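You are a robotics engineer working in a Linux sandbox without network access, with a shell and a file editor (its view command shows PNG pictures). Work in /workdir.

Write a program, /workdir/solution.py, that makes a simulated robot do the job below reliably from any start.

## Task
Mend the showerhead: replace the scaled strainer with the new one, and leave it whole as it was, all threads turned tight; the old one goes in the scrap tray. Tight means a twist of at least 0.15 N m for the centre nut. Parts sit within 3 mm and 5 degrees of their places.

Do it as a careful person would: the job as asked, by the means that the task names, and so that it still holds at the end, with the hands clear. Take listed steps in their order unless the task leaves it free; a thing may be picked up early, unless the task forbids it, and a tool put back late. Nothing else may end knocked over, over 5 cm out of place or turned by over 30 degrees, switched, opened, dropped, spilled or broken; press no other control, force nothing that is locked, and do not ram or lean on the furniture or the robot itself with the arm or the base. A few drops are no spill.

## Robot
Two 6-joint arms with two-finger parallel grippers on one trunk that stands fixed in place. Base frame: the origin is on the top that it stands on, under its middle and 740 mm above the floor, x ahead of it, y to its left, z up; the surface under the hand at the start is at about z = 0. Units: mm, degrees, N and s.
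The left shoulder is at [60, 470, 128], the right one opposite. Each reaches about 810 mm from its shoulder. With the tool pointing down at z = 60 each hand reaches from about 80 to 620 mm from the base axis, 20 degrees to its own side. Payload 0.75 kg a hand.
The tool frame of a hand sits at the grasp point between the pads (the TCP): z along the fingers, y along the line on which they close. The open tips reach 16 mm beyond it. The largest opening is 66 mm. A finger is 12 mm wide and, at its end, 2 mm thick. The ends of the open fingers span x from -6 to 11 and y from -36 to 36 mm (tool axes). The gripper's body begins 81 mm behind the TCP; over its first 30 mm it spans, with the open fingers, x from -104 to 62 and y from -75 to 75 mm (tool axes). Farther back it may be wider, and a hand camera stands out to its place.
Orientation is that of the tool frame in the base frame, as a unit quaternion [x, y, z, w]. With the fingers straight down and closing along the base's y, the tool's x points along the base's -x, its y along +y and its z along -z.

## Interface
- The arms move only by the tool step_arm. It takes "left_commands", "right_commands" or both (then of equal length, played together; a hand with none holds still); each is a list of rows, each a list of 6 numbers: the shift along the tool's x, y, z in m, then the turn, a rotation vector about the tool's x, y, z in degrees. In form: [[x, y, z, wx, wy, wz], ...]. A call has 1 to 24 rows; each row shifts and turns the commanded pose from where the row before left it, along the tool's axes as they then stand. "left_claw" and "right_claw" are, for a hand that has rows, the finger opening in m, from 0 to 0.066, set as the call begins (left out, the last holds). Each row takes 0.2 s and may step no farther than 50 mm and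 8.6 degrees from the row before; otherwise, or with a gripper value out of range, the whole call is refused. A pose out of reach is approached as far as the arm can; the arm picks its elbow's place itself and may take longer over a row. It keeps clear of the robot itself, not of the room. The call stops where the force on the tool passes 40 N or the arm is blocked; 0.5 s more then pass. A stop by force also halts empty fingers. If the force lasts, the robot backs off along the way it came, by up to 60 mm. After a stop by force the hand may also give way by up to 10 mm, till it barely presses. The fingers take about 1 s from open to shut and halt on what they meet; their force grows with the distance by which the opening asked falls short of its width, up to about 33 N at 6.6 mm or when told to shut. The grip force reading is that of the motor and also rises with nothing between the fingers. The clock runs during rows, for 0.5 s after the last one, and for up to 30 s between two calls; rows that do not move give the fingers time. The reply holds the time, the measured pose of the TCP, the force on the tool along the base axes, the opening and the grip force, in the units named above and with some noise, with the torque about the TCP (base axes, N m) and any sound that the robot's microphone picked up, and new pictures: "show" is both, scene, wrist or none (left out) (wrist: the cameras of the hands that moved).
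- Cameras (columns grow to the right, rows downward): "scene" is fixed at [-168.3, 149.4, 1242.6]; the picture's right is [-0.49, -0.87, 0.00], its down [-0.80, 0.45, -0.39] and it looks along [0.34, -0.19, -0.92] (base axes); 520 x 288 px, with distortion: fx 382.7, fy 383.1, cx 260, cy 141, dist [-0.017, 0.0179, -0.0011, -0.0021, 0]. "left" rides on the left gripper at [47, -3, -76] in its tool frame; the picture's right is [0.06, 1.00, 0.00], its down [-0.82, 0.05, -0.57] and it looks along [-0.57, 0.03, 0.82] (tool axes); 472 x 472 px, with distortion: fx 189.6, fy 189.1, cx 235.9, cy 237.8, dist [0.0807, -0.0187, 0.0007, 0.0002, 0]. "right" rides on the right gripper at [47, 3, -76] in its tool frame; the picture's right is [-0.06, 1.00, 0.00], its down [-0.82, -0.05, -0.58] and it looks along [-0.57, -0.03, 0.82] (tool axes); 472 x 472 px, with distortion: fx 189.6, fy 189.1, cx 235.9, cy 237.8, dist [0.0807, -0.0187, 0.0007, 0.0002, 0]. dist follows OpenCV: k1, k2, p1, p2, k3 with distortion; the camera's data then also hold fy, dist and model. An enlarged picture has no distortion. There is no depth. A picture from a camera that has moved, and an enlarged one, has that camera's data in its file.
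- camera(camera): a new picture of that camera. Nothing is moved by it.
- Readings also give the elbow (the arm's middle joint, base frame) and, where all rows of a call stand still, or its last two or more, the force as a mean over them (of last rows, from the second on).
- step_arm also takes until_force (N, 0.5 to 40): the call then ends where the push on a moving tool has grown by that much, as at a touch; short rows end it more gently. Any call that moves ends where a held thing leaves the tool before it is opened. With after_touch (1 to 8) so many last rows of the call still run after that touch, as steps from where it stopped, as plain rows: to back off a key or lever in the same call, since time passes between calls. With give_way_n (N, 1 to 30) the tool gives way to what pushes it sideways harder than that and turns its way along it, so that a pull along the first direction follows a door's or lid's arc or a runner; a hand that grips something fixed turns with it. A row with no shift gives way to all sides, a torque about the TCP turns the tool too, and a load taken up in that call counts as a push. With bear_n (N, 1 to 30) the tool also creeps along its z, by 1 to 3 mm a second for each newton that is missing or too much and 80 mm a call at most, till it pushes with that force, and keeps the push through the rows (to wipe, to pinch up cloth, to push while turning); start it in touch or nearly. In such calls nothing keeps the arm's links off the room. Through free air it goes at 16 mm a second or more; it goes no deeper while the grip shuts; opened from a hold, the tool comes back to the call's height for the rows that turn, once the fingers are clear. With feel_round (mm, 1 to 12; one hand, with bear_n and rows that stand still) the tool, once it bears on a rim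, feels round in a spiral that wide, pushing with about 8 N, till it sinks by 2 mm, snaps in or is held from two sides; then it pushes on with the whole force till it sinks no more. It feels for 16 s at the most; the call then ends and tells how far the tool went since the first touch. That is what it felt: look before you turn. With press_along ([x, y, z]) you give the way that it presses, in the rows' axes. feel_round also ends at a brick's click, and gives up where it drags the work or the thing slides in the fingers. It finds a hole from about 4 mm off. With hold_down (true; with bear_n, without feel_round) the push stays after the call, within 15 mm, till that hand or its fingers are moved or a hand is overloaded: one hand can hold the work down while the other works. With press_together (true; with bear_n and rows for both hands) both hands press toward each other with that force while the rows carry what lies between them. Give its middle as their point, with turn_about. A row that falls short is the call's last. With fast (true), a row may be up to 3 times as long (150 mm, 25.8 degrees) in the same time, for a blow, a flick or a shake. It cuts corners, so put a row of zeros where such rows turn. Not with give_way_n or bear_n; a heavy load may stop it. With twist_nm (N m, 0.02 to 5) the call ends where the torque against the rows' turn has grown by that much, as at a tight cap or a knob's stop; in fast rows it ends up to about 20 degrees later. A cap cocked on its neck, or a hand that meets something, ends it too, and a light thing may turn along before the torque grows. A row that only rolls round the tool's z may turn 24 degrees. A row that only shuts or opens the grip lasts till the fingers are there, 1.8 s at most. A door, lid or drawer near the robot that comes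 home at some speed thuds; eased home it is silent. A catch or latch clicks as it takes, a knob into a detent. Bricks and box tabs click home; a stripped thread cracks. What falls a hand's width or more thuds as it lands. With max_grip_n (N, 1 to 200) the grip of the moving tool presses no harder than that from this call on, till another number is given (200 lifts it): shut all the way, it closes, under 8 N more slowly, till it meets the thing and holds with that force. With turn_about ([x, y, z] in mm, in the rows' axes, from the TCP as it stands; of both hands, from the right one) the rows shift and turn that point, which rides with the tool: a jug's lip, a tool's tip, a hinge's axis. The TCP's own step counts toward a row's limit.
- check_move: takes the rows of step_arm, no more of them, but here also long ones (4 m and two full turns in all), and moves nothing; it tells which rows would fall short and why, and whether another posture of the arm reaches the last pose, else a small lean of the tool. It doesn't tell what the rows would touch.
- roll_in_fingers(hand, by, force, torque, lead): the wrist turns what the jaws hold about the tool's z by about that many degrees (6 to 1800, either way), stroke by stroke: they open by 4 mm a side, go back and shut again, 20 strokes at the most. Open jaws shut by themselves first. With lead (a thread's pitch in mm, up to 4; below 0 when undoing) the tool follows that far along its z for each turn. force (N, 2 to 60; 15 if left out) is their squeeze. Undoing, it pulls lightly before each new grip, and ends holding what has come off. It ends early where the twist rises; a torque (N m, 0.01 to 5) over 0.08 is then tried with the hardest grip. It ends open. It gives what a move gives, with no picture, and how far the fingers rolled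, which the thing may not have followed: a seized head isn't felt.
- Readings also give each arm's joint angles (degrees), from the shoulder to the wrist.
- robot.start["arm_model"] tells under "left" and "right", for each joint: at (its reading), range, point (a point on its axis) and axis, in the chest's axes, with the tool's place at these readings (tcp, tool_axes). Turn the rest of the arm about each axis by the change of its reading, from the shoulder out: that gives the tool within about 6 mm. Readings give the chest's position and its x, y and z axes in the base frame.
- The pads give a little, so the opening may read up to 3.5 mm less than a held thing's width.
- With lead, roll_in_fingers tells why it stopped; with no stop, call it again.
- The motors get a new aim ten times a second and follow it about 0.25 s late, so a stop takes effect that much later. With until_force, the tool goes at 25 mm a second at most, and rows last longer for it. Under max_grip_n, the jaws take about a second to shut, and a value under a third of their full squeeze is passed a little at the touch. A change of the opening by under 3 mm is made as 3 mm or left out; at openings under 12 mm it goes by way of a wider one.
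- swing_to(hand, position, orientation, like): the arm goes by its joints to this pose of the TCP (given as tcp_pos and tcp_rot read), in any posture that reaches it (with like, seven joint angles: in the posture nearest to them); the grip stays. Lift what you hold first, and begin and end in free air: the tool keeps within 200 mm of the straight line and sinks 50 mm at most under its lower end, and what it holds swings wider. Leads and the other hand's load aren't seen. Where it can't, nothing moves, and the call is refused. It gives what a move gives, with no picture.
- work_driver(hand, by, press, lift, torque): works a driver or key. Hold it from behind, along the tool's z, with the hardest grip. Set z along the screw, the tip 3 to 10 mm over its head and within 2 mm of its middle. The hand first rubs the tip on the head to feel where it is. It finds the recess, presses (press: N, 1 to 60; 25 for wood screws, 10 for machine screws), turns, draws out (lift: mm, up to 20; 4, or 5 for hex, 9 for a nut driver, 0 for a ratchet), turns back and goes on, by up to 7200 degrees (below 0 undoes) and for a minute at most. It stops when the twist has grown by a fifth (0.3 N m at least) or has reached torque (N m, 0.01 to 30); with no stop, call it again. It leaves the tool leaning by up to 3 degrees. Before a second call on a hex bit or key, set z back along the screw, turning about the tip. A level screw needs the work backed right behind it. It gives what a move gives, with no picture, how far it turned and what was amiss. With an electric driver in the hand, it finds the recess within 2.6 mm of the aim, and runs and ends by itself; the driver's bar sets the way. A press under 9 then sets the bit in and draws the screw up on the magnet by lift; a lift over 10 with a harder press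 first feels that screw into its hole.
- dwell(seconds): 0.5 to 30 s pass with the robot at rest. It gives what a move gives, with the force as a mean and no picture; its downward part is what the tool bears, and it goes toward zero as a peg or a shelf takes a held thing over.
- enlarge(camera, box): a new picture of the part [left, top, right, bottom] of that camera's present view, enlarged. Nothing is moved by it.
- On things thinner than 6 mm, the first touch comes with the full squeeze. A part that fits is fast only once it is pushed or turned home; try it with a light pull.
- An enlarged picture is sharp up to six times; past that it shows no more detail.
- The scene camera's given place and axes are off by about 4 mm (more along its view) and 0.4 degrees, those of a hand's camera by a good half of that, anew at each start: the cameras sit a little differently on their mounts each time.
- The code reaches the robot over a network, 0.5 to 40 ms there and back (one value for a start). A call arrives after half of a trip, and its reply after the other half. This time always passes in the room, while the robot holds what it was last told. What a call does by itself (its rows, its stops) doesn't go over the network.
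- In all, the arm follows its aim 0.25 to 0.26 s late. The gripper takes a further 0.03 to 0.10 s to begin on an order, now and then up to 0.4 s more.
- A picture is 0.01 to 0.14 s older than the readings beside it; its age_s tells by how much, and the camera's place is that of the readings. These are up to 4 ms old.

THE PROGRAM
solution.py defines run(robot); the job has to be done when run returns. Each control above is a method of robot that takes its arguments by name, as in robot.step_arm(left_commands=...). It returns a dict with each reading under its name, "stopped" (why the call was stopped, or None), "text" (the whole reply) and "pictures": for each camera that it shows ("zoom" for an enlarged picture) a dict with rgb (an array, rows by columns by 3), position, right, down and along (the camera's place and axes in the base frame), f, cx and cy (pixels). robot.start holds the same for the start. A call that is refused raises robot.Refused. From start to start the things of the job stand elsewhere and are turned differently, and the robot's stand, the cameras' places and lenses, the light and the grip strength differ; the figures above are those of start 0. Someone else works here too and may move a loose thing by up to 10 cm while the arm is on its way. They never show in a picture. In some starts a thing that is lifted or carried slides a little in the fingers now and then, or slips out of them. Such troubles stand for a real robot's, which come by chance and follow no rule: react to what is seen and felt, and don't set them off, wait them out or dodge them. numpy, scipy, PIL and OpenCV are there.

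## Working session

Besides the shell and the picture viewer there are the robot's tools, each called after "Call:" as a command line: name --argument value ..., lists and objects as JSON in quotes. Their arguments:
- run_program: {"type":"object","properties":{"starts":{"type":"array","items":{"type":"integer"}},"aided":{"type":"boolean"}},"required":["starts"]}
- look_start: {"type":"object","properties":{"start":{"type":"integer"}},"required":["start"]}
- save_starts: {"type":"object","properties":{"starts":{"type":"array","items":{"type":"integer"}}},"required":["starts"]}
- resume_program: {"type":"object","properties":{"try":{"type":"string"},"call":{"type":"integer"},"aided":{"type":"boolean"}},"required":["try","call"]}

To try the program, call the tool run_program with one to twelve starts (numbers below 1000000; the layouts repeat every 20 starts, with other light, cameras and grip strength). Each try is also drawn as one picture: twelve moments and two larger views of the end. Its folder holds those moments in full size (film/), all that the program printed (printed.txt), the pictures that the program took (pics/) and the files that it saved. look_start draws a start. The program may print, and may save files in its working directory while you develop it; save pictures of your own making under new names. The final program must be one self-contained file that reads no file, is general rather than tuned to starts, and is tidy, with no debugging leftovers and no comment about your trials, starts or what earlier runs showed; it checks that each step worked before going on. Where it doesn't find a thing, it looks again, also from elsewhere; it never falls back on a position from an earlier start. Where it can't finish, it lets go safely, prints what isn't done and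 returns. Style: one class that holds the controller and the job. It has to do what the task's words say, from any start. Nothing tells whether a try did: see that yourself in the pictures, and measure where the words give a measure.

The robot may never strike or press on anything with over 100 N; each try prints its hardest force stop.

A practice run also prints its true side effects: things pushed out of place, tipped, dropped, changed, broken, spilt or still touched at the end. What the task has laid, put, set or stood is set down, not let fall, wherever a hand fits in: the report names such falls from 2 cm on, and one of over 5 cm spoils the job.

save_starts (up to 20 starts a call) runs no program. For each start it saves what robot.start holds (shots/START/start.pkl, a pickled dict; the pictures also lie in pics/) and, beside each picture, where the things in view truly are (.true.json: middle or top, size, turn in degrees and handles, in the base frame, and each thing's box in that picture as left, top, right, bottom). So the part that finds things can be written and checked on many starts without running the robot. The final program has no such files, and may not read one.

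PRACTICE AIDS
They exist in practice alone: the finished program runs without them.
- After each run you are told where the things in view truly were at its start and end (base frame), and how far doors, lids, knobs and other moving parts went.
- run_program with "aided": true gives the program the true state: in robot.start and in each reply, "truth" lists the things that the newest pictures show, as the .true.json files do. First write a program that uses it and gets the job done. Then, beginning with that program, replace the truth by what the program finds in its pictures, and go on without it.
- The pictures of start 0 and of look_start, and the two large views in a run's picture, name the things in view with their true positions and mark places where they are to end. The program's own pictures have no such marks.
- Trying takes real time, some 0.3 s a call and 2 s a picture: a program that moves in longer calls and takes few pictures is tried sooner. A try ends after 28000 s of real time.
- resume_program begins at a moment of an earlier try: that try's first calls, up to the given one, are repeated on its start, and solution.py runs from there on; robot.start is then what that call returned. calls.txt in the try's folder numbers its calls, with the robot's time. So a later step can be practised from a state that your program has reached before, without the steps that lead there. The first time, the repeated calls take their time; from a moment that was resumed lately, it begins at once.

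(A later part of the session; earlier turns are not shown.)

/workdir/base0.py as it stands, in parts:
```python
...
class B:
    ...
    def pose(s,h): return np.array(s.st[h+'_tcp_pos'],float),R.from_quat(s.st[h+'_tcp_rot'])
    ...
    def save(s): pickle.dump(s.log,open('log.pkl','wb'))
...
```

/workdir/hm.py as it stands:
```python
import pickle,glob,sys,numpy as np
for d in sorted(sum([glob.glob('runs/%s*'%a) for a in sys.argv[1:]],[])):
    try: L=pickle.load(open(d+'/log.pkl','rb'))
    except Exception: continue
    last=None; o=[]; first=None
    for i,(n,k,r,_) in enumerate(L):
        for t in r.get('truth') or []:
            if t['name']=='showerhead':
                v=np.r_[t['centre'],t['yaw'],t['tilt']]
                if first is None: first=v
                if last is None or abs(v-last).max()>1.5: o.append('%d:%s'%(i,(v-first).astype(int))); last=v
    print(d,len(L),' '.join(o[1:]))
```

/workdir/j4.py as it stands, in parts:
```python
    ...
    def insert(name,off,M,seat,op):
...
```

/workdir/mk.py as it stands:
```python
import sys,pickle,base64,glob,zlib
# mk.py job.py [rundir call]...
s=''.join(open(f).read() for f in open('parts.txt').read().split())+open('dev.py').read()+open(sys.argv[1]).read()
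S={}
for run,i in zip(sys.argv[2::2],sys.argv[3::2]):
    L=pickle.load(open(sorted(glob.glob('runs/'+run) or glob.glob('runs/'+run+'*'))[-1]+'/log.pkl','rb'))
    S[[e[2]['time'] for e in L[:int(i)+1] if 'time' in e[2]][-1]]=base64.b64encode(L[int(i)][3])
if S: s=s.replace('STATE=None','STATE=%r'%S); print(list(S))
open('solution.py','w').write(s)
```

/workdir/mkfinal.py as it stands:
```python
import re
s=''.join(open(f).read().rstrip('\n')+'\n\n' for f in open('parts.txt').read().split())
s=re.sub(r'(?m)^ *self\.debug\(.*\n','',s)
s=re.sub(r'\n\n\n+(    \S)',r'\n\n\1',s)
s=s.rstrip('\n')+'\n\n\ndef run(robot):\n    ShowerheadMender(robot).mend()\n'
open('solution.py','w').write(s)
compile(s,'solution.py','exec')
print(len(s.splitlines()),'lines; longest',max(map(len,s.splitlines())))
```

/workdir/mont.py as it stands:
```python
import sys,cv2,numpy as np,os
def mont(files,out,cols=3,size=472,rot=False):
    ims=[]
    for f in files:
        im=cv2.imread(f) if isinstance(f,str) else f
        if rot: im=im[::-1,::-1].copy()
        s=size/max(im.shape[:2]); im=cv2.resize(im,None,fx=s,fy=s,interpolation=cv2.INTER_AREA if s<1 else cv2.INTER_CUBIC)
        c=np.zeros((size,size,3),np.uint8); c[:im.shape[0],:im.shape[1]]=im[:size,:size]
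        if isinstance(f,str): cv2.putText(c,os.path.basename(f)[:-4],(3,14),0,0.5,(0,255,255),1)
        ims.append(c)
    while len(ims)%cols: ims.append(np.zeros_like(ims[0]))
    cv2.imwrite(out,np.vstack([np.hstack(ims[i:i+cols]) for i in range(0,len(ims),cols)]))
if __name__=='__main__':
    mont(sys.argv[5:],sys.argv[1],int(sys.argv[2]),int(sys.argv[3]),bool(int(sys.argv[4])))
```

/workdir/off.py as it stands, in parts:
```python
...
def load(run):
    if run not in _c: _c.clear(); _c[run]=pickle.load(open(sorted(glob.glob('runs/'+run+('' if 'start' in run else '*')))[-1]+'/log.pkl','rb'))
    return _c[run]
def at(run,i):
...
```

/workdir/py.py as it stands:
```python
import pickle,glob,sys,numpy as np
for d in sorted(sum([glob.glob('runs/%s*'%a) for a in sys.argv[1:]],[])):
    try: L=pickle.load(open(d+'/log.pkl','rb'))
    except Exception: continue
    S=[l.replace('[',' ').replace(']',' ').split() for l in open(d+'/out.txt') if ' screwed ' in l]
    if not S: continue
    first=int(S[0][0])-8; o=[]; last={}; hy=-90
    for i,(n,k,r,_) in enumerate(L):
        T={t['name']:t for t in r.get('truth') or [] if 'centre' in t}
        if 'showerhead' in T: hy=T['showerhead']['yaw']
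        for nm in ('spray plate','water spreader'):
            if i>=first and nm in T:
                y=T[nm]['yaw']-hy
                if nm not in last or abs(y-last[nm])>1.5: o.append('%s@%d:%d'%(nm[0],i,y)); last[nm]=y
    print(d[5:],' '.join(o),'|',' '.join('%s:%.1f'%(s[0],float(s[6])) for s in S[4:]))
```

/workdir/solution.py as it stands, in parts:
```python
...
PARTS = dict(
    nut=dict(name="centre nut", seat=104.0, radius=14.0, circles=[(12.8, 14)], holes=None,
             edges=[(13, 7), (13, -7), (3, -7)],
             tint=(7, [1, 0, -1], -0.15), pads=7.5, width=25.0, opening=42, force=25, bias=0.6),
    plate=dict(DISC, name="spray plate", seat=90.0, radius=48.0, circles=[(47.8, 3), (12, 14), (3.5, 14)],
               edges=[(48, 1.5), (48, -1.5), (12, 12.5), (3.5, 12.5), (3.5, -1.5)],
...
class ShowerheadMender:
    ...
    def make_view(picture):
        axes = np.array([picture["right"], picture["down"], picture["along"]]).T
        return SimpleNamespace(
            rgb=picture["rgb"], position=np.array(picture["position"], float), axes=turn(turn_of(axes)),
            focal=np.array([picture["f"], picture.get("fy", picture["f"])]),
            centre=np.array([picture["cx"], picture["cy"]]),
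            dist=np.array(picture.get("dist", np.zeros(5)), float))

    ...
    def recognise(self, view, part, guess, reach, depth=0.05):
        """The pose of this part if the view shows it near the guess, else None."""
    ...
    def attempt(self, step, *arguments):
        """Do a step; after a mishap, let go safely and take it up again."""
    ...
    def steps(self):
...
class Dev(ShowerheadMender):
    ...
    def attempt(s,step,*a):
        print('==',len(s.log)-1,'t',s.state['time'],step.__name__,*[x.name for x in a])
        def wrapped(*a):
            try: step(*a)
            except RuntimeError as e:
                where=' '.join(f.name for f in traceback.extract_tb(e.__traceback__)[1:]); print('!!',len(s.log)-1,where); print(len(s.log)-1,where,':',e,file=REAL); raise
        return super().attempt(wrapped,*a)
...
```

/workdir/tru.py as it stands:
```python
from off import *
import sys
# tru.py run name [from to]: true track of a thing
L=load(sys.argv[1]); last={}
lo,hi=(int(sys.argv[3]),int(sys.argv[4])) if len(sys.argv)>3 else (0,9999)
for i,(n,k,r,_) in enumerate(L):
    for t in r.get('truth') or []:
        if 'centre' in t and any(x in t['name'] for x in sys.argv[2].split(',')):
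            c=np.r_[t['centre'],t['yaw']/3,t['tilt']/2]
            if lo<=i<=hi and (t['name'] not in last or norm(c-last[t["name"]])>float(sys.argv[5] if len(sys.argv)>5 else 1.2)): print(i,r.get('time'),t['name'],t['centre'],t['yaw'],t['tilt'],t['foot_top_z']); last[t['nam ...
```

```bash
cd /workdir; python3 hm.py 050; python3 py.py 050; for d in runs/050*; do echo -n "$d"; grep -E " screwed False| tight |twist of" $d/out.txt | awk '/screwed/{printf "\n  %s %s:",$1,$4} / tight /{printf " %s",$4} /twist/{printf " = %s",$8}'; echo; done; for s in 119 56; do python3 tru.py 050_start$s "centre nut" 0 9999 0.6 | tail -1; done; python3 tru.py 050_start56 "spray plate" 400 9999 0.6
```

```text
runs/050_start113 665 
runs/050_start114 570 
runs/050_start115 588 
runs/050_start116 580 
runs/050_start117 655 
runs/050_start118 596 
runs/050_start119 591 
runs/050_start56 590 
050_start113 s@498:0 w@498:0 | 565:104.8 580:105.2 595:104.0 625:103.4
050_start114 s@432:0 w@432:1 | 485:105.2 496:104.3 507:104.4 537:102.2
050_start115 s@445:0 w@445:-1 | 507:103.8 518:103.5 530:104.0 559:101.3
050_start116 s@437:0 w@437:0 w@557:-2 | 490:105.4 502:105.2 513:104.2 540:103.0
050_start117 s@482:0 w@482:1 | 544:105.9 557:104.8 570:104.6 598:103.3 612:104.0
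050_start118 s@454:0 w@454:0 | 514:105.9 525:104.8 536:104.4 565:103.2
050_start119 s@452:-1 w@452:180 | 507:105.5 519:105.0 531:104.4 559:102.7
050_start56 s@441:0 w@441:0 s@542:4 | 493:106.0 504:105.2 515:103.6 543:102.6 554:103.9
runs/050_start113
  625 104.02: 0.12 0.15 0.17 0.20 0.23 0.25 0.25 0.28 0.26 0.25 0.21 0.32 0.33 = 0.32
runs/050_start114
  537 104.02: 0.05 0.11 0.13 0.14 0.17 0.17 0.21 0.22 0.27 0.29 0.26 0.28 = 0.28
runs/050_start115
  559 104.01: 0.11 0.12 0.18 0.15 0.17 0.23 0.25 0.28 0.27 = 0.27
runs/050_start116
  540 104.05: 0.05 0.04 0.08 0.04 0.05 0.07 0.11 0.10 0.11 0.11 0.10 0.13 0.13 0.19 0.23 0.17 0.18 0.24 0.30 0.31 = 0.30
runs/050_start117
  612 104.00: -0.07 -0.03 -0.04 0.02 0.06 0.10 0.09 0.13 0.10 0.14 0.11 0.16 0.13 0.17 0.17 0.22 0.21 0.20 0.23 0.28 0.24 0.30 = 0.28
runs/050_start118
  565 104.02: 0.14 0.19 0.20 0.18 0.25 0.23 0.26 0.27 0.29 = 0.27
runs/050_start119
  559 104.01: 0.15 0.15 0.18 0.19 0.21 0.20 0.23 0.26 0.26 0.29 0.31 = 0.29
runs/050_start56
  554 104.00: 0.02 0.05 -0.01 0.03 -0.01 0.00 0.05 0.14 0.09 0.08 0.21 0.04 0.14 0.29 0.22 0.37 = 0.29
580 869.8 centre nut [365.0, -40.0, 112.0] 158.0 0 [104.0, 121.0]
577 832.8 centre nut [365.0, -90.0, 112.0] 151.0 0 [104.0, 121.0]
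400 601.6 spray plate [303.0, -302.0, 29.0] -107.0 0 [21.0, 36.0]
402 604.6 spray plate [302.0, -302.0, 137.0] -107.0 0 [129.0, 144.0]
403 607.0 spray plate [311.0, -162.0, 135.0] -91.0 1 [128.0, 143.0]
405 608.9 spray plate [363.0, -90.0, 133.0] -90.0 0 [126.0, 140.0]
407 610.9 spray plate [365.0, -90.0, 125.0] -90.0 0 [118.0, 132.0]
408 611.8 spray plate [365.0, -90.0, 118.0] -90.0 0 [110.0, 125.0]
410 613.9 spray plate [365.0, -89.0, 104.0] -90.0 0 [96.0, 111.0]
411 614.8 spray plate [366.0, -90.0, 97.0] -90.0 1 [89.0, 105.0]
449 671.8 spray plate [366.0, -90.0, 97.0] -89.0 0 [90.0, 104.0]
542 796.6 spray plate [365.0, -89.0, 97.0] -86.0 0 [90.0, 104.0]
```

```bash
cd /workdir && python3 mkfinal.py && grep -n "debug\|open(\|pickle\|truth" solution.py; python3 - <<'E'
import ast,re
s=open('solution.py').read(); t=ast.parse(s)
for n in ast.walk(t):
    if isinstance(n,ast.FunctionDef) and len(re.findall(r'\b%s\b'%n.name,s))<2: print('unused def',n.name)
    if isinstance(n,ast.FunctionDef):
        st={x.id for x in ast.walk(n) if isinstance(x,ast.Name) and isinstance(x.ctx,ast.Store)}|{a.arg for a in n.args.args}
        ld={x.id for x in ast.walk(n) if isinstance(x,ast.Name) and isinstance(x.ctx,ast.Load)}
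        if st-ld-{'_'}: print(n.name,'unused',st-ld-{'_'})
for c in set(re.findall(r'\b[A-Z][A-Z_]{2,}\b',s)):
    if len(re.findall(r'\b%s\b'%c,s))<2: print('once',c)
E
mkdir -p v051 && cp p_*.py solution.py v051/
```

```text
1494 lines; longest 120
unused def __init__
once INTER_CUBIC
once BORDER_REPLICATE
once BORDER_CONSTANT
```

Call:
run_program --starts '[120,121,122,123,124,125,126,127,128,129]'

```text
start 120: the program ran to its end; ended at 887 s after 596 calls; force stops 0; side effects: none; picture: runs/051_start120/film.png
truly, at the start (base frame, mm): new strainer middle [292.0, 85.0, 18.0], turned 152.0 degrees; spray plate middle [265.0, -40.0, 97.0], turned -90.0 degrees; centre nut middle [265.0, -40.0, 112.0], turned -90.0 degrees; scrap tray top [345.0, -240.0, 15.0], turned -90.0 degrees; showerhead middle [265.0, -40.0, 63.0], turned -90.0 degrees; showerhead work board middle [275.0, -40.0, 6.0], turned -90.0 degrees; scrap tray middle [345.0, -240.0, 24.0], turned -90.0 degrees; showerhead leaflet middle [539.0, -29.0, 133.0], turned -90.0 degrees
truly, at the end (base frame, mm): new strainer middle [265.0, -40.0, 70.0], turned -135.0 degrees; spray plate middle [265.0, -39.0, 97.0], turned -91.0 degrees; centre nut middle [265.0, -40.0, 112.0], turned 168.0 degrees; scaled strainer middle [341.0, -241.0, 22.0], turned -145.0 degrees; scrap tray top [345.0, -240.0, 15.0], turned -90.0 degrees; scrap tray middle [345.0, -240.0, 24.0], turned -90.0 degrees; showerhead middle [265.0, -40.0, 63.0], turned -90.0 degrees
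The centre nut takes a twist of 0.29 N m.
The showerhead is mended.

start 121: the program ran to its end; ended at 879 s after 584 calls; force stops 0; side effects: none; picture: runs/051_start121/film.png
truly, at the start (base frame, mm): new strainer middle [344.0, 207.0, 18.0], turned -54.0 degrees; spray plate middle [315.0, 10.0, 97.0], turned -90.0 degrees; centre nut middle [315.0, 10.0, 112.0], turned -90.0 degrees; scrap tray top [395.0, -190.0, 15.0], turned -90.0 degrees; showerhead middle [315.0, 10.0, 63.0], turned -90.0 degrees; scrap tray middle [395.0, -190.0, 24.0], turned -90.0 degrees; showerhead work board middle [325.0, 10.0, 6.0], turned -90.0 degrees; showerhead leaflet middle [599.0, -3.0, 133.0], turned -89.0 degrees
truly, at the end (base frame, mm): new strainer middle [315.0, 11.0, 70.0], turned -73.0 degrees; water spreader middle [314.0, 10.0, 83.0], turned -88.0 degrees; spray plate middle [315.0, 10.0, 97.0], turned -92.0 degrees; centre nut middle [315.0, 10.0, 112.0], turned 179.0 degrees; scaled strainer middle [390.0, -192.0, 22.0], turned 32.0 degrees; scrap tray top [395.0, -190.0, 15.0], turned -90.0 degrees; scrap tray middle [395.0, -190.0, 24.0], turned -90.0 degrees
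The centre nut takes a twist of 0.29 N m.
The showerhead is mended.

start 122: the program ran to its end; ended at 1003 s after 652 calls; force stops 0; side effects: none; picture: runs/051_start122/film.png
truly, at the start (base frame, mm): new strainer middle [344.0, 132.0, 18.0], turned -56.0 degrees; spray plate middle [265.0, -40.0, 97.0], turned -90.0 degrees; centre nut middle [265.0, -40.0, 112.0], turned -90.0 degrees; scrap tray top [345.0, -240.0, 15.0], turned -90.0 degrees; scrap tray middle [345.0, -240.0, 24.0], turned -90.0 degrees; showerhead middle [265.0, -40.0, 63.0], turned -90.0 degrees; showerhead work board middle [275.0, -40.0, 6.0], turned -90.0 degrees; showerhead leaflet middle [547.0, 11.0, 133.0], turned -92.0 degrees
truly, at the end (base frame, mm): new strainer middle [265.0, -40.0, 70.0], turned 55.0 degrees; spray plate middle [266.0, -40.0, 97.0], turned -96.0 degrees; centre nut middle [265.0, -39.0, 112.0], turned 170.0 degrees; scaled strainer middle [342.0, -241.0, 22.0], turned -130.0 degrees; scrap tray top [345.0, -239.0, 15.0], turned -90.0 degrees; scrap tray middle [345.0, -239.0, 24.0], turned -90.0 degrees; showerhead middle [265.0, -39.0, 63.0], turned -90.0 degrees
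The centre nut takes a twist of 0.28 N m.
The showerhead is mended.

start 123: the program ran to its end; ended at 829 s after 570 calls; force stops 0; side effects: none; picture: runs/051_start123/film.png
truly, at the start (base frame, mm): new strainer middle [321.0, 81.0, 18.0], turned 136.0 degrees; spray plate middle [315.0, -40.0, 97.0], turned -90.0 degrees; centre nut middle [315.0, -40.0, 112.0], turned -90.0 degrees; scrap tray top [395.0, -240.0, 15.0], turned -90.0 degrees; scrap tray middle [395.0, -240.0, 24.0], turned -90.0 degrees; showerhead middle [315.0, -40.0, 63.0], turned -90.0 degrees; showerhead work board middle [325.0, -40.0, 6.0], turned -90.0 degrees; showerhead leaflet middle [600.0, -71.0, 133.0], turned -91.0 degrees
truly, at the end (base frame, mm): new strainer middle [315.0, -41.0, 70.0], turned -71.0 degrees; spray plate middle [314.0, -40.0, 97.0], turned -91.0 degrees; centre nut middle [315.0, -40.0, 112.0], turned 164.0 degrees; scaled strainer middle [393.0, -240.0, 22.0], turned -142.0 degrees; scrap tray top [395.0, -240.0, 15.0], turned -90.0 degrees; scrap tray middle [395.0, -240.0, 24.0], turned -90.0 degrees
The centre nut takes a twist of 0.29 N m.
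The showerhead is mended.

start 124: the program ran to its end; ended at 846 s after 580 calls; force stops 0; side effects: none; picture: runs/051_start124/film.png
truly, at the start (base frame, mm): new strainer middle [485.0, -4.0, 18.0], turned -71.0 degrees; spray plate middle [365.0, -40.0, 97.0], turned -90.0 degrees; centre nut middle [365.0, -40.0, 112.0], turned -90.0 degrees; scrap tray top [445.0, -240.0, 15.0], turned -90.0 degrees; showerhead middle [365.0, -40.0, 63.0], turned -90.0 degrees; showerhead work board middle [375.0, -40.0, 6.0], turned -90.0 degrees; scrap tray middle [445.0, -240.0, 24.0], turned -90.0 degrees; showerhead leaflet middle [647.0, -69.0, 133.0], turned -89.0 degrees
truly, at the end (base frame, mm): new strainer middle [365.0, -40.0, 70.0], turned 75.0 degrees; spray plate middle [365.0, -40.0, 97.0], turned -91.0 degrees; centre nut middle [365.0, -40.0, 112.0], turned 159.0 degrees; scaled strainer middle [443.0, -241.0, 22.0], turned -113.0 degrees; scrap tray top [445.0, -240.0, 15.0], turned -90.0 degrees; scrap tray middle [445.0, -240.0, 24.0], turned -90.0 degrees
Trouble: the new strainer is not where it was.
The centre nut takes a twist of 0.28 N m.
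The showerhead is mended.

start 125: the program ran to its end; ended at 856 s after 573 calls; force stops 0; side effects: none; picture: runs/051_start125/film.png
truly, at the start (base frame, mm): new strainer middle [346.0, 156.0, 18.0], turned -145.0 degrees; spray plate middle [315.0, -90.0, 97.0], turned -90.0 degrees; centre nut middle [315.0, -90.0, 112.0], turned -90.0 degrees; scrap tray top [395.0, -290.0, 15.0], turned -90.0 degrees; showerhead middle [315.0, -90.0, 63.0], turned -90.0 degrees; scrap tray middle [395.0, -290.0, 24.0], turned -90.0 degrees; showerhead work board middle [325.0, -90.0, 6.0], turned -90.0 degrees; showerhead leaflet middle [597.0, -85.0, 133.0], turned -91.0 degrees
truly, at the end (base frame, mm): new strainer middle [315.0, -90.0, 70.0], turned -112.0 degrees; spray plate middle [315.0, -90.0, 97.0], turned -90.0 degrees; centre nut middle [315.0, -90.0, 112.0], turned 161.0 degrees; scaled strainer middle [395.0, -292.0, 22.0], turned -118.0 degrees; scrap tray top [395.0, -290.0, 15.0], turned -90.0 degrees; scrap tray middle [395.0, -290.0, 24.0], turned -90.0 degrees; showerhead middle [315.0, -90.0, 63.0], turned -90.0 degrees; showerhead work board middle [325.0, -90.0, 6.0], turned -90.0 degrees
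The centre nut takes a twist of 0.29 N m.
The showerhead is mended.

start 126: the program ran to its end; ended at 898 s after 599 calls; force stops 0; side effects: none; picture: runs/051_start126/film.png
truly, at the start (base frame, mm): new strainer middle [384.0, 199.0, 18.0], turned -81.0 degrees; spray plate middle [265.0, -40.0, 97.0], turned -90.0 degrees; centre nut middle [265.0, -40.0, 112.0], turned -90.0 degrees; scrap tray top [345.0, -240.0, 15.0], turned -90.0 degrees; scrap tray middle [345.0, -240.0, 24.0], turned -90.0 degrees; showerhead middle [265.0, -40.0, 63.0], turned -90.0 degrees; showerhead work board middle [275.0, -40.0, 6.0], turned -90.0 degrees; showerhead leaflet middle [540.0, -56.0, 133.0], turned -89.0 degrees
truly, at the end (base frame, mm): new strainer middle [265.0, -40.0, 70.0], turned 63.0 degrees; spray plate middle [265.0, -40.0, 97.0], turned -91.0 degrees; centre nut middle [265.0, -40.0, 112.0], turned 170.0 degrees; scaled strainer middle [343.0, -238.0, 22.0], turned -140.0 degrees; scrap tray top [345.0, -240.0, 15.0], turned -90.0 degrees; scrap tray middle [345.0, -240.0, 24.0], turned -90.0 degrees
Trouble: stopped in row 8 (right hand): the held thing left the tool; the commanded pose is now the measured one.
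The centre nut takes a twist of 0.27 N m.
The showerhead is mended.

start 127: the program ran to its end; ended at 388 s after 259 calls; force stops 0; side effects: none; picture: runs/051_start127/film.png
truly, at the start (base frame, mm): new strainer middle [344.0, 105.0, 18.0], turned -176.0 degrees; spray plate middle [365.0, 10.0, 97.0], turned -90.0 degrees; centre nut middle [365.0, 10.0, 112.0], turned -90.0 degrees; scrap tray top [445.0, -190.0, 15.0], turned -90.0 degrees; showerhead middle [365.0, 10.0, 63.0], turned -90.0 degrees; showerhead work board middle [375.0, 10.0, 6.0], turned -90.0 degrees; scrap tray middle [445.0, -190.0, 24.0], turned -90.0 degrees; showerhead leaflet middle [641.0, -10.0, 133.0], turned -89.0 degrees
truly, at the end (base frame, mm): new strainer middle [344.0, 105.0, 18.0], turned -176.0 degrees; spray plate middle [365.0, 10.0, 97.0], turned -90.0 degrees; centre nut middle [253.0, 131.0, 20.0], turned 111.0 degrees; scrap tray top [445.0, -190.0, 15.0], turned -90.0 degrees; scrap tray middle [445.0, -190.0, 24.0], turned -90.0 degrees
Trouble: there is no way to set the centre nut down.
Trouble: there is no way to set the centre nut down.
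Trouble: there is no way to set the centre nut down.
Trouble: there is no way to set the centre nut down.
Trouble: there is no way to set the centre nut down.
Trouble: there is no way to set the centre nut down.
Trouble: there is no way to set the centre nut down.
Trouble: there is no way to set the centre nut down.
Trouble: there is no way to set the centre nut down.
Trouble: there is no way to set the centre nut down.
Trouble: there is no way to set the centre nut down.
Trouble: there is no way to set the centre nut down.
Not done: undo the centre nut; take off the spray plate; take out the water spreader; lay the scaled strainer in the tray; fit the new strainer; refit the water spreader; refit the spray plate; screw the centre nut on tight; check the scrap tray.

start 128: the program ran to its end; ended at 1059 s after 691 calls; force stops 0; side effects: none; picture: runs/051_start128/film.png
truly, at the start (base frame, mm): new strainer middle [460.0, 299.0, 18.0], turned -125.0 degrees; spray plate middle [365.0, 10.0, 97.0], turned -90.0 degrees; centre nut middle [365.0, 10.0, 112.0], turned -90.0 degrees; scrap tray top [445.0, -190.0, 15.0], turned -90.0 degrees; showerhead middle [365.0, 10.0, 63.0], turned -90.0 degrees; scrap tray middle [445.0, -190.0, 24.0], turned -90.0 degrees; showerhead work board middle [375.0, 10.0, 6.0], turned -90.0 degrees; showerhead leaflet middle [655.0, -93.0, 133.0], turned -90.0 degrees
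truly, at the end (base frame, mm): new strainer middle [365.0, 10.0, 70.0], turned -129.0 degrees; water spreader middle [365.0, 9.0, 83.0], turned -88.0 degrees; spray plate middle [365.0, 9.0, 97.0], turned -89.0 degrees; centre nut middle [365.0, 10.0, 112.0], turned 93.0 degrees; scaled strainer middle [443.0, -190.0, 22.0], turned 117.0 degrees; scrap tray top [445.0, -190.0, 15.0], turned -90.0 degrees; scrap tray middle [445.0, -190.0, 24.0], turned -90.0 degrees
Trouble: the scaled strainer is not where it was.
The centre nut takes a twist of 0.28 N m.
The showerhead is mended.

start 129: the program ran to its end; ended at 914 s after 587 calls; force stops 0; side effects: none; picture: runs/051_start129/film.png
truly, at the start (base frame, mm): new strainer middle [293.0, 343.0, 18.0], turned -33.0 degrees; spray plate middle [215.0, 60.0, 97.0], turned -90.0 degrees; centre nut middle [215.0, 60.0, 112.0], turned -90.0 degrees; scrap tray top [295.0, -140.0, 15.0], turned -90.0 degrees; showerhead middle [215.0, 60.0, 63.0], turned -90.0 degrees; showerhead leaflet middle [503.0, 139.0, 133.0], turned -91.0 degrees; scrap tray middle [295.0, -140.0, 24.0], turned -90.0 degrees; showerhead work board middle [225.0, 60.0, 6.0], turned -90.0 degrees
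truly, at the end (base frame, mm): new strainer middle [214.0, 60.0, 70.0], turned -140.0 degrees; water spreader middle [215.0, 60.0, 83.0], turned -89.0 degrees; spray plate middle [214.0, 59.0, 97.0], turned -89.0 degrees; centre nut middle [215.0, 59.0, 112.0], turned 171.0 degrees; scaled strainer middle [294.0, -140.0, 22.0], turned -167.0 degrees; scrap tray top [295.0, -140.0, 15.0], turned -90.0 degrees; scrap tray middle [295.0, -140.0, 24.0], turned -90.0 degrees; showerhead leaflet middle [503.0, 139.0, 133.0], turned -91.0 degrees; showerhead middle [215.0, 59.0, 63.0], turned -90.0 degrees
The centre nut takes a twist of 0.27 N m.
The showerhead is mended.
```

```bash
cd /workdir; ls runs/051_start127 runs/051_start127/pics | head -100 | tr '\n' ' '; sed -n 150,259p runs/051_start127/calls.txt | awk '{printf "%s:%s:%s ",$1,$2,substr($4,1,3)}'
```

```text
runs/051_start127: calls.txt film film.png pics printed.txt solution.py  runs/051_start127/pics: 000_left.json 000_left.png 000_right.json 000_right.png 000_scene.json 000_scene.png 003_right.json 003_right.png 004_zoom.json 004_zoom.png 005_zoom.json 005_zoom.png 007_zoom.json 007_zoom.png 008_zoom.json 008_zoom.png 009_zoom.json 009_zoom.png 011_right.json 011_right.png 012_zoom.json 012_zoom.png 013_zoom.json 013_zoom.png 014_zoom.json 014_zoom.png 017_zoom.json 017_zoom.png 018_zoom.json 018_zoom.png 019_zoom.json 019_zoom.png 021_zoom.json 021_zoom.png 024_zoom.json 024_zoom.png 028_zoom.json 028_zoom.png 032_zoom.json 032_zoom.png 034_zoom.json 034_zoom.png 038_zoom.json 038_zoom.png 039_zoom.json 039_zoom.png 041_zoom.json 041_zoom.png 043_zoom.json 043_zoom.png 046_zoom.json 046_zoom.png 050_zoom.json 050_zoom.png 054_zoom.json 054_zoom.png 056_zoom.json 056_zoom.png 059_zoom.json 059_zoom.png 063_zoom.json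 063_zoom.png 067_zoom.json 067_zoom.png 074_right.json 074_right.png 077_right.json 077_right.png 081_left.json 081_left.png 083_left.json 083_left.png 084_zoom.json 084_zoom.png 086_left.json 086_left.png 088_left.json 088_left.png 090_left.json 090_left.png 093_left.json 093_left.png 097_zoom.json 097_zoom.png 099_zoom.json 099_zoom.png 100_zoom.json 100_zoom.png 117_zoom.json 117_zoom.png 118_zoom.json 150:230.9:ste 151:232.8:ste 152:233.6:ste 153:234.5:ste 154:236.4:ste 155:239.7:ste 156:240.6:ste 157:241.8:ste 158:245.0:ste 159:245.0:enl 160:245.1:enl 161:247.6:ste 162:248.3:ste 163:250.7:ste 164:251.4:ste 165:252.3:ste 166:254.2:ste 167:257.6:ste 168:258.4:ste 169:259.5:ste 170:262.6:ste 171:262.6:enl 172:262.8:enl 173:265.2:ste 174:267.2:ste 175:269.1:ste 176:269.8:ste 177:271.7:ste 178:272.4:ste 179:273.4:ste 180:275.3:ste 181:278.6:ste 182:279.3:ste 183:280.6:ste 184:283.8:ste 185:283.8:enl 186:283.9:enl 187:286.3:ste 188:287.0:ste 189:288.1:ste 190:288.8:ste 191:290.7:ste 192:294.1:ste 193:296.0:ste 194:296.0:enl 195:296.5:enl 196:298.9:ste 197:302.3:ste 198:302.3:cam 199:304.0:ste 200:304.0:cam 201:305.5:ste 202:306.8:ste 203:308.3:ste 204:309.6:ste 205:311.0:ste 206:312.5:ste 207:313.8:ste 208:315.3:ste 209:316.7:ste 210:318.0:ste 211:319.5:ste 212:320.8:ste 213:322.2:ste 214:323.7:ste 215:325.0:ste 216:326.3:ste 217:327.9:ste 218:329.4:ste 219:330.9:ste 220:332.2:ste 221:333.6:ste 222:334.9:ste 223:336.2:ste 224:337.5:ste 225:338.9:ste 226:340.2:ste 227:341.5:ste 228:342.8:ste 229:344.3:ste 230:345.9:ste 231:347.2:ste 232:348.5:ste 233:349.8:ste 234:351.3:ste 235:352.6:ste 236:354.0:ste 237:355.3:ste 238:356.6:ste 239:358.1:ste 240:359.7:ste 241:361.0:ste 242:362.3:ste 243:363.6:ste 244:364.9:ste 245:366.3:ste 246:367.6:ste 247:369.1:ste 248:370.4:ste 249:371.8:ste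 250:373.1:ste 251:374.6:ste 252:375.9:ste 253:377.2:ste 254:378.6:ste 255:380.1:ste 256:380.8:ste 257:382.1:ste 258:385.2:ste 259:388.4:ste 
```

View /workdir/runs/051_start127/film.png

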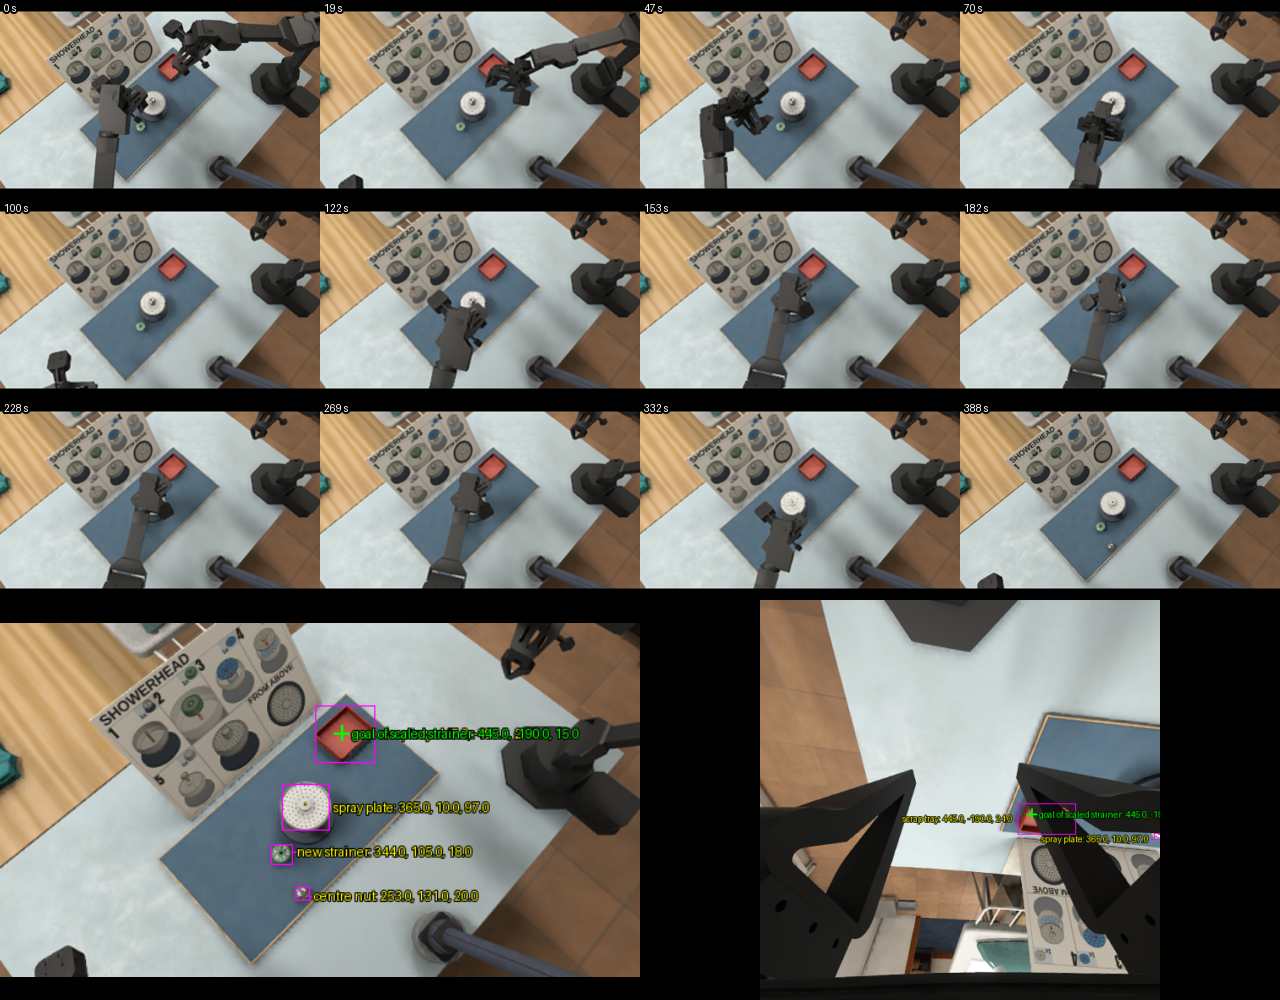

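```bash
cd /workdir && ls runs/051_start127/pics/*.png | tail -8; f=$(ls runs/051_start127/pics/*zoom.json | tail -1); cat $f | tr -d ' \n'; echo; python3 - <<'E'
from PIL import Image
import glob
fs=sorted(glob.glob('runs/051_start127/pics/*.png'))[-6:]
im=Image.new('RGB',(1200,800))
for i,f in enumerate(fs): im.paste(Image.open(f).resize((400,400)),(i%3*400,i//3*400))
im.save('pics/m127.png')
E
for d in runs/042* runs/045* runs/049* runs/050*; do grep " hold centre nut" $d/out.txt | head -2 | sed 's/\[/ /g;s/\]/ /g;s/(/ /g' | awk '{printf "%s>%s  ",$7,$10}'; done; echo
```

```text
runs/051_start127/pics/201_zoom.png
runs/051_start127/pics/202_zoom.png
runs/051_start127/pics/217_zoom.png
runs/051_start127/pics/218_zoom.png
runs/051_start127/pics/226_zoom.png
runs/051_start127/pics/227_zoom.png
runs/051_start127/pics/231_left.png
runs/051_start127/pics/233_left.png
{"position":[347.2,-45.5,200.7],"right":[-0.9757,0.1976,-0.0951],"down":[0.1011,0.7903,0.6043],"along":[0.1946,0.5801,-0.791],"f":409.4,"cx":240.8,"cy":364.2,"age_s":0.051}
22.69>22.71  22.71>22.01  18.22>18.03  18.03>17.64  18.86>18.33  18.33>18.7  18.12>17.76  17.76>17.37  18.63>18.34  18.34>18.66  16.4>16.22  16.22>16.15  18.16>18.16  18.16>18.55  18.36>18.16  18.16>18.98  19.11>18.03  18.03>18.01  18.22>18.1  18.1>18.25  18.69>18.81  18.81>18.34  15.52>15.32  15.32>15.78  17.2>17.2  17.2>16.92  18.13>17.44  17.44>17.64  20.49>20.13  20.13>20.37  18.26>18.11  18.11>18.43  19.79>19.99  19.99>19.48  18.67>18.01  18.01>18.72  18.3>17.03  17.03>17.68  18.82>19.1  19.1>18.76  18.3>17.76  17.76>18.35  18.65>17.18  17.18>17.09  19.97>19.94  19.94>19.63  18.26>17.93  17.93>17.74  18.42>18.  18.>17.95  18.54>18.14  18.14>17.99  18.63>18.28  18.28>18.47  18.41>17.85  17.85>18.27  18.33>18.16  18.16>18.18  18.21>18.38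  18.38>18.24  19.67>19.45  19.45>20.15  17.93>18.25  18.25>18.32  18.24>18.01  18.01>18.22  18.17>18.21  18.21>18.43  18.55>18.24  18.24>18.12  19.49>19.14  19.14>19.83  
```

View /workdir/pics/m127.png

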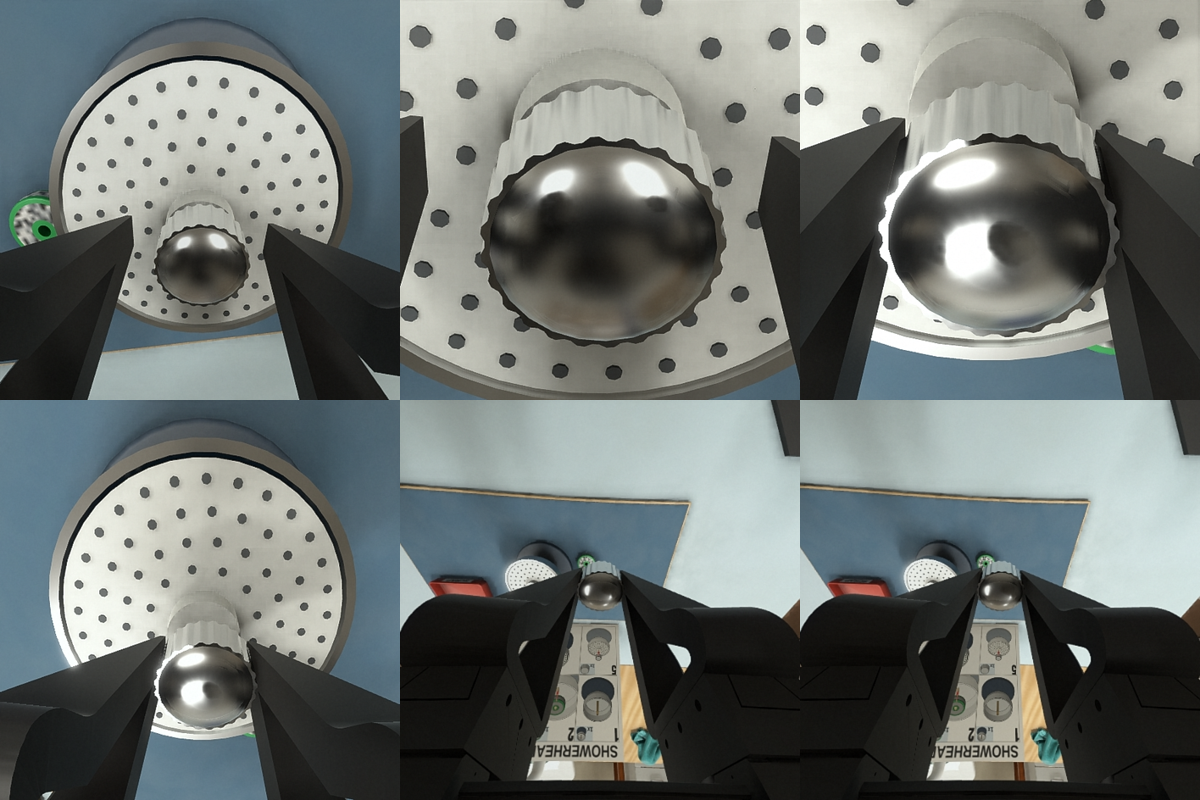

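```bash
cd /workdir && cat > j127.py <<'E'
def job(b):
    for s in b.steps()[:3]:
        b.attempt(*s[1:])
    print('end')
E
python3 mk.py j127.py; cat off.py; cat > d127.py <<'E'
import json,numpy as np,sys
from PIL import Image
sys.path.insert(0,'v051')
import importlib.util
sp=importlib.util.spec_from_file_location('S','v051/solution.py'); S=importlib.util.module_from_spec(sp); sp.loader.exec_module(S)
np.set_printoptions(suppress=True,precision=2)
b=object.__new__(S.ShowerheadMender)
b.parts=[S.SimpleNamespace(**z,place=None,axes=np.eye(3)) for z in S.PARTS.values()]; b.nut,b.plate=b.parts[:2]
def view(n):
    p=json.load(open('runs/051_start127/pics/%s.json'%n)); p['rgb']=np.array(Image.open('runs/051_start127/pics/%s.png'%n).convert('RGB')); return b.make_view(p)
for n,z in (('202_zoom',109),('218_zoom',110),('226_zoom',123),('227_zoom',123)):
    v=view(n)
    for dz in (-4,0,4):
        s=b.recognise(v,b.nut,np.array([365,0,z+dz]),15,3)
        print(n,v.position,dz,s and (s.place,s.share,v.position[2]-s.place[2]))
for n in ('201_zoom','217_zoom','227_zoom'):
    s=b.recognise(view(n),b.plate,np.array([365,0,95]),15,8); print(n,s and s.place)
E
python3 d127.py
```

```text
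import pickle,glob,cv2,numpy as np
exec(''.join(open(f).read() for f in open('parts.txt').read().split()))
np.set_printoptions(suppress=True,precision=2,linewidth=200)
from mont import mont
_c={}
ShowerheadMender.debug=lambda s,*a:None
def load(run):
    if run not in _c: _c.clear(); _c[run]=pickle.load(open(sorted(glob.glob('runs/'+run+('' if 'start' in run else '*')))[-1]+'/log.pkl','rb'))
    return _c[run]
def at(run,i):
    L=load(run); b=ShowerheadMender.__new__(ShowerheadMender); b.__dict__.update(pickle.loads(L[i][3]))
    b.board=grid(np.array([300,0,BOARD]),100,4.0); b.bare=np.unpackbits(b.bare)[:201*201].reshape(201,201)>0 if hasattr(b,'bare') else np.zeros((201,201),bool)
    for p,z in zip(b.parts,PARTS.values()): vars(p).update(z)
    for a in (b.left,b.right): a.lens.rgb=np.zeros((472,472,3),np.uint8)
    b.state=[e[2] for e in L[:i+1] if 'left_tcp_pos' in e[2]][-1]; v=None;a=None
    for c,p in L[i][2]['pictures'].items():
        v=b.make_view({**p,'rgb':cv2.imdecode(p['rgb'],1)}); c=L[i][1].get('camera',c)
        if c!='scene': a=getattr(b,c); v=b.in_room(a,b.in_tool(a,v))
    return b,a,v
def top(b,v,c,half,res,circles=()):
    g=np.arange(-half,half+1e-6,res); X,Y=np.meshgrid(g,g)
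    u=b.project(v,np.stack([c[0]-Y,c[1]-X,np.full_like(X,c[2])],-1)).astype(np.float32)
    im=cv2.remap(v.rgb,u[...,0],u[...,1],cv2.INTER_CUBIC)[:,:,::-1].copy()
    for r in circles:
        for p in ring(r,36): cv2.circle(im,(int(round((p[0]+half)/res)),int(round((p[1]+half)/res))),1,(0,0,255),-1)
    return im
202_zoom [397.9 -10.6 201.2] -4 (array([359.36,  -0.89, 101.39]), np.float64(0.6), np.float64(99.81486735579746))
202_zoom [397.9 -10.6 201.2] 0 (array([359.43,  -0.97, 101.66]), np.float64(0.5), np.float64(99.53868588901767))
202_zoom [397.9 -10.6 201.2] 4 None
218_zoom [398.6 -10.1 201.5] -4 (array([359.1 ,  -1.02, 102.33]), np.float64(0.6222222222222222), np.float64(99.1748696238095))
218_zoom [398.6 -10.1 201.5] 0 (array([358.34,  -1.12, 102.39]), np.float64(0.4444444444444444), np.float64(99.1065386970216))
218_zoom [398.6 -10.1 201.5] 4 None
226_zoom [347.2 -45.5 200.7] -4 (array([363.53,   1.18, 114.95]), np.float64(0.5666666666666667), np.float64(85.74726879254378))
226_zoom [347.2 -45.5 200.7] 0 (array([361.85,   0.18, 118.48]), np.float64(0.4666666666666667), np.float64(82.21523099904576))
226_zoom [347.2 -45.5 200.7] 4 (array([362.35,  -0.06, 118.63]), np.float64(0.45555555555555555), np.float64(82.07194200952205))
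227_zoom [347.2 -45.5 200.7] -4 (array([363.34,   2.16, 114.09]), np.float64(0.6), np.float64(86.60843113667453))
227_zoom [347.2 -45.5 200.7] 0 (array([361.82,   0.04, 118.79]), np.float64(0.45555555555555555), np.float64(81.91256205184132))
227_zoom [347.2 -45.5 200.7] 4 (array([362.78,  -0.79, 119.44]), np.float64(0.4444444444444444), np.float64(81.25867879861588))
201_zoom [362.59  -0.56  82.86]
217_zoom [362.6   -0.25  83.07]
227_zoom [368.66   1.96  83.48]
```

Call:
run_program --starts '[127]' --aided true

```text
start 127: the program ran to its end; ended at 380 s after 242 calls; force stops 0; side effects: none; picture: runs/052_start127/film.png
truly, at the start (base frame, mm): new strainer middle [344.0, 105.0, 18.0], turned -176.0 degrees; spray plate middle [365.0, 10.0, 97.0], turned -90.0 degrees; centre nut middle [365.0, 10.0, 112.0], turned -90.0 degrees; scrap tray top [445.0, -190.0, 15.0], turned -90.0 degrees; showerhead middle [365.0, 10.0, 63.0], turned -90.0 degrees; showerhead work board middle [375.0, 10.0, 6.0], turned -90.0 degrees; scrap tray middle [445.0, -190.0, 24.0], turned -90.0 degrees; showerhead leaflet middle [641.0, -10.0, 133.0], turned -89.0 degrees
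truly, at the end (base frame, mm): new strainer middle [344.0, 105.0, 18.0], turned -176.0 degrees; spray plate middle [365.0, 10.0, 97.0], turned -90.0 degrees; centre nut middle [289.0, 118.0, 20.0], turned 81.0 degrees; scrap tray top [445.0, -190.0, 15.0], turned -90.0 degrees; showerhead middle [365.0, 10.0, 63.0], turned -90.0 degrees; showerhead work board middle [375.0, 10.0, 6.0], turned -90.0 degrees; scrap tray middle [445.0, -190.0, 24.0], turned -90.0 degrees; showerhead leaflet middle [641.0, -10.0, 133.0], turned -89.0 degrees
end
```

```bash
cd /workdir && grep -E "hold|unscrewed|pull|on_stud|lowered|confirm|cal " runs/052_start127/out.txt | cut -c1-200; python3 - <<'E'
from off import *
L=load('052_start127')
for l in open('runs/052_start127/out.txt'):
    if ' hold ' in l:
        i=int(l.split()[0]); b,a,v=at('052_start127',i)
        print(i,[t['foot_top_z'] for t in L[i][2]['truth'] if t['name']=='centre nut'],b.pose(a)[0],v.position,a.mount)
E
```

```text
   32 cal right 6 [  0.04   0.41   0.11  -4.08  -0.37  -0.39   0.31  -3.51  -3.45   0.01  -0.08   0.02  31.01 -18.32   0.    -0.67] [[ 0.93  0.22  2.13  1.31  0.32 -0.11]
   57 cal left 9 [ -0.01  -0.41  -0.4    5.53   3.28  -0.13   3.97   0.32  -2.27  -0.18   0.02  -0.    -4.17 -21.87  -0.02  -1.18] [[-1.05 -1.51  1.82  0.75 -0.82  0.06]
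   84 on_stud centre nut [360.64   8.6    0.  ] <[360.62   8.45 104.38]  0.87>
   100 unscrewed 104.00 [ -0.02  -0.21 103.82] 24.40
   105 on_stud centre nut [360.58   8.78   0.  ] <[360.75   8.72 105.19]  0.76>
   113 unscrewed 104.75 [  0.19   0.23 100.83] 24.40
   118 on_stud centre nut [360.86   8.67   0.  ] <[361.18   8.64 106.09]  0.69>
   127 unscrewed 105.50 [ -0.46  -0.69 103.95] 24.40
   132 on_stud centre nut [360.59   8.85   0.  ] <[361.14   8.57 107.04]  0.80>
   146 unscrewed 106.25 [  0.29   0.86 101.7 ] 24.60
   151 on_stud centre nut [360.78   8.65   0.  ] <[361.     8.37 107.63]  0.72>
   170 unscrewed 107.00 [ -0.37  -0.87 103.84] 24.40
   175 on_stud centre nut [360.88   9.02   0.  ] <[360.79   8.75 107.84]  0.77>
   184 unscrewed 107.75 [ -0.28  -0.89 105.22] 24.40
   189 on_stud centre nut [360.66   8.84   0.  ] <[360.72   8.53 108.75]  0.76>
   198 unscrewed 108.50 [  0.01   0.22 105.47] 24.60
   203 on_stud centre nut [360.67   8.65   0.  ] <[360.66   8.73 109.59]  0.63>
   214 unscrewed 109.25 [ -0.28   0.14 106.5 ] 24.40
   219 on_stud centre nut [360.56   8.72   0.  ] <[361.04   8.48 110.2 ]  0.62>
   226 unscrewed 110.00 [  1.73  -1.1  114.13] 24.40
   226 pull [  1.73  -1.1  114.13]
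   228 hold centre nut [-0.01 -0.   22.46] ([ 0.18  0.14 19.86] [0. 0. 0.] 0.77)
   233 hold centre nut [ 0.18  0.14 19.86] ([-0.15 -0.22 19.47] [0. 0. 0.] 0.66)
   235 hold centre nut [-0.15 -0.22 19.47] ([-0.17 -0.19 20.06] [0. 0. 0.] 0.71)
   238 lowered centre nut [ 0.33 -3.57  0.2 ]
   242 confirm centre nut [284.06 116.56  11.22] <[283.48 116.78  11.77]  0.71>
228 [[128.0, 145.0]] [361.69   8.15 147.8 ] [353.99 -41.33 225.65] [ 3.97  0.32 -2.27 -0.18  0.02 -0.  ]
233 [[45.0, 63.0]] [285.57 119.14  65.49] [240.13 139.14 143.65] [ 3.97  0.32 -2.27 -0.18  0.02 -0.  ]
235 [[30.0, 47.0]] [285.18 120.04  49.74] [239.31 139.75 127.5 ] [ 3.97  0.32 -2.27 -0.18  0.02 -0.  ]
```

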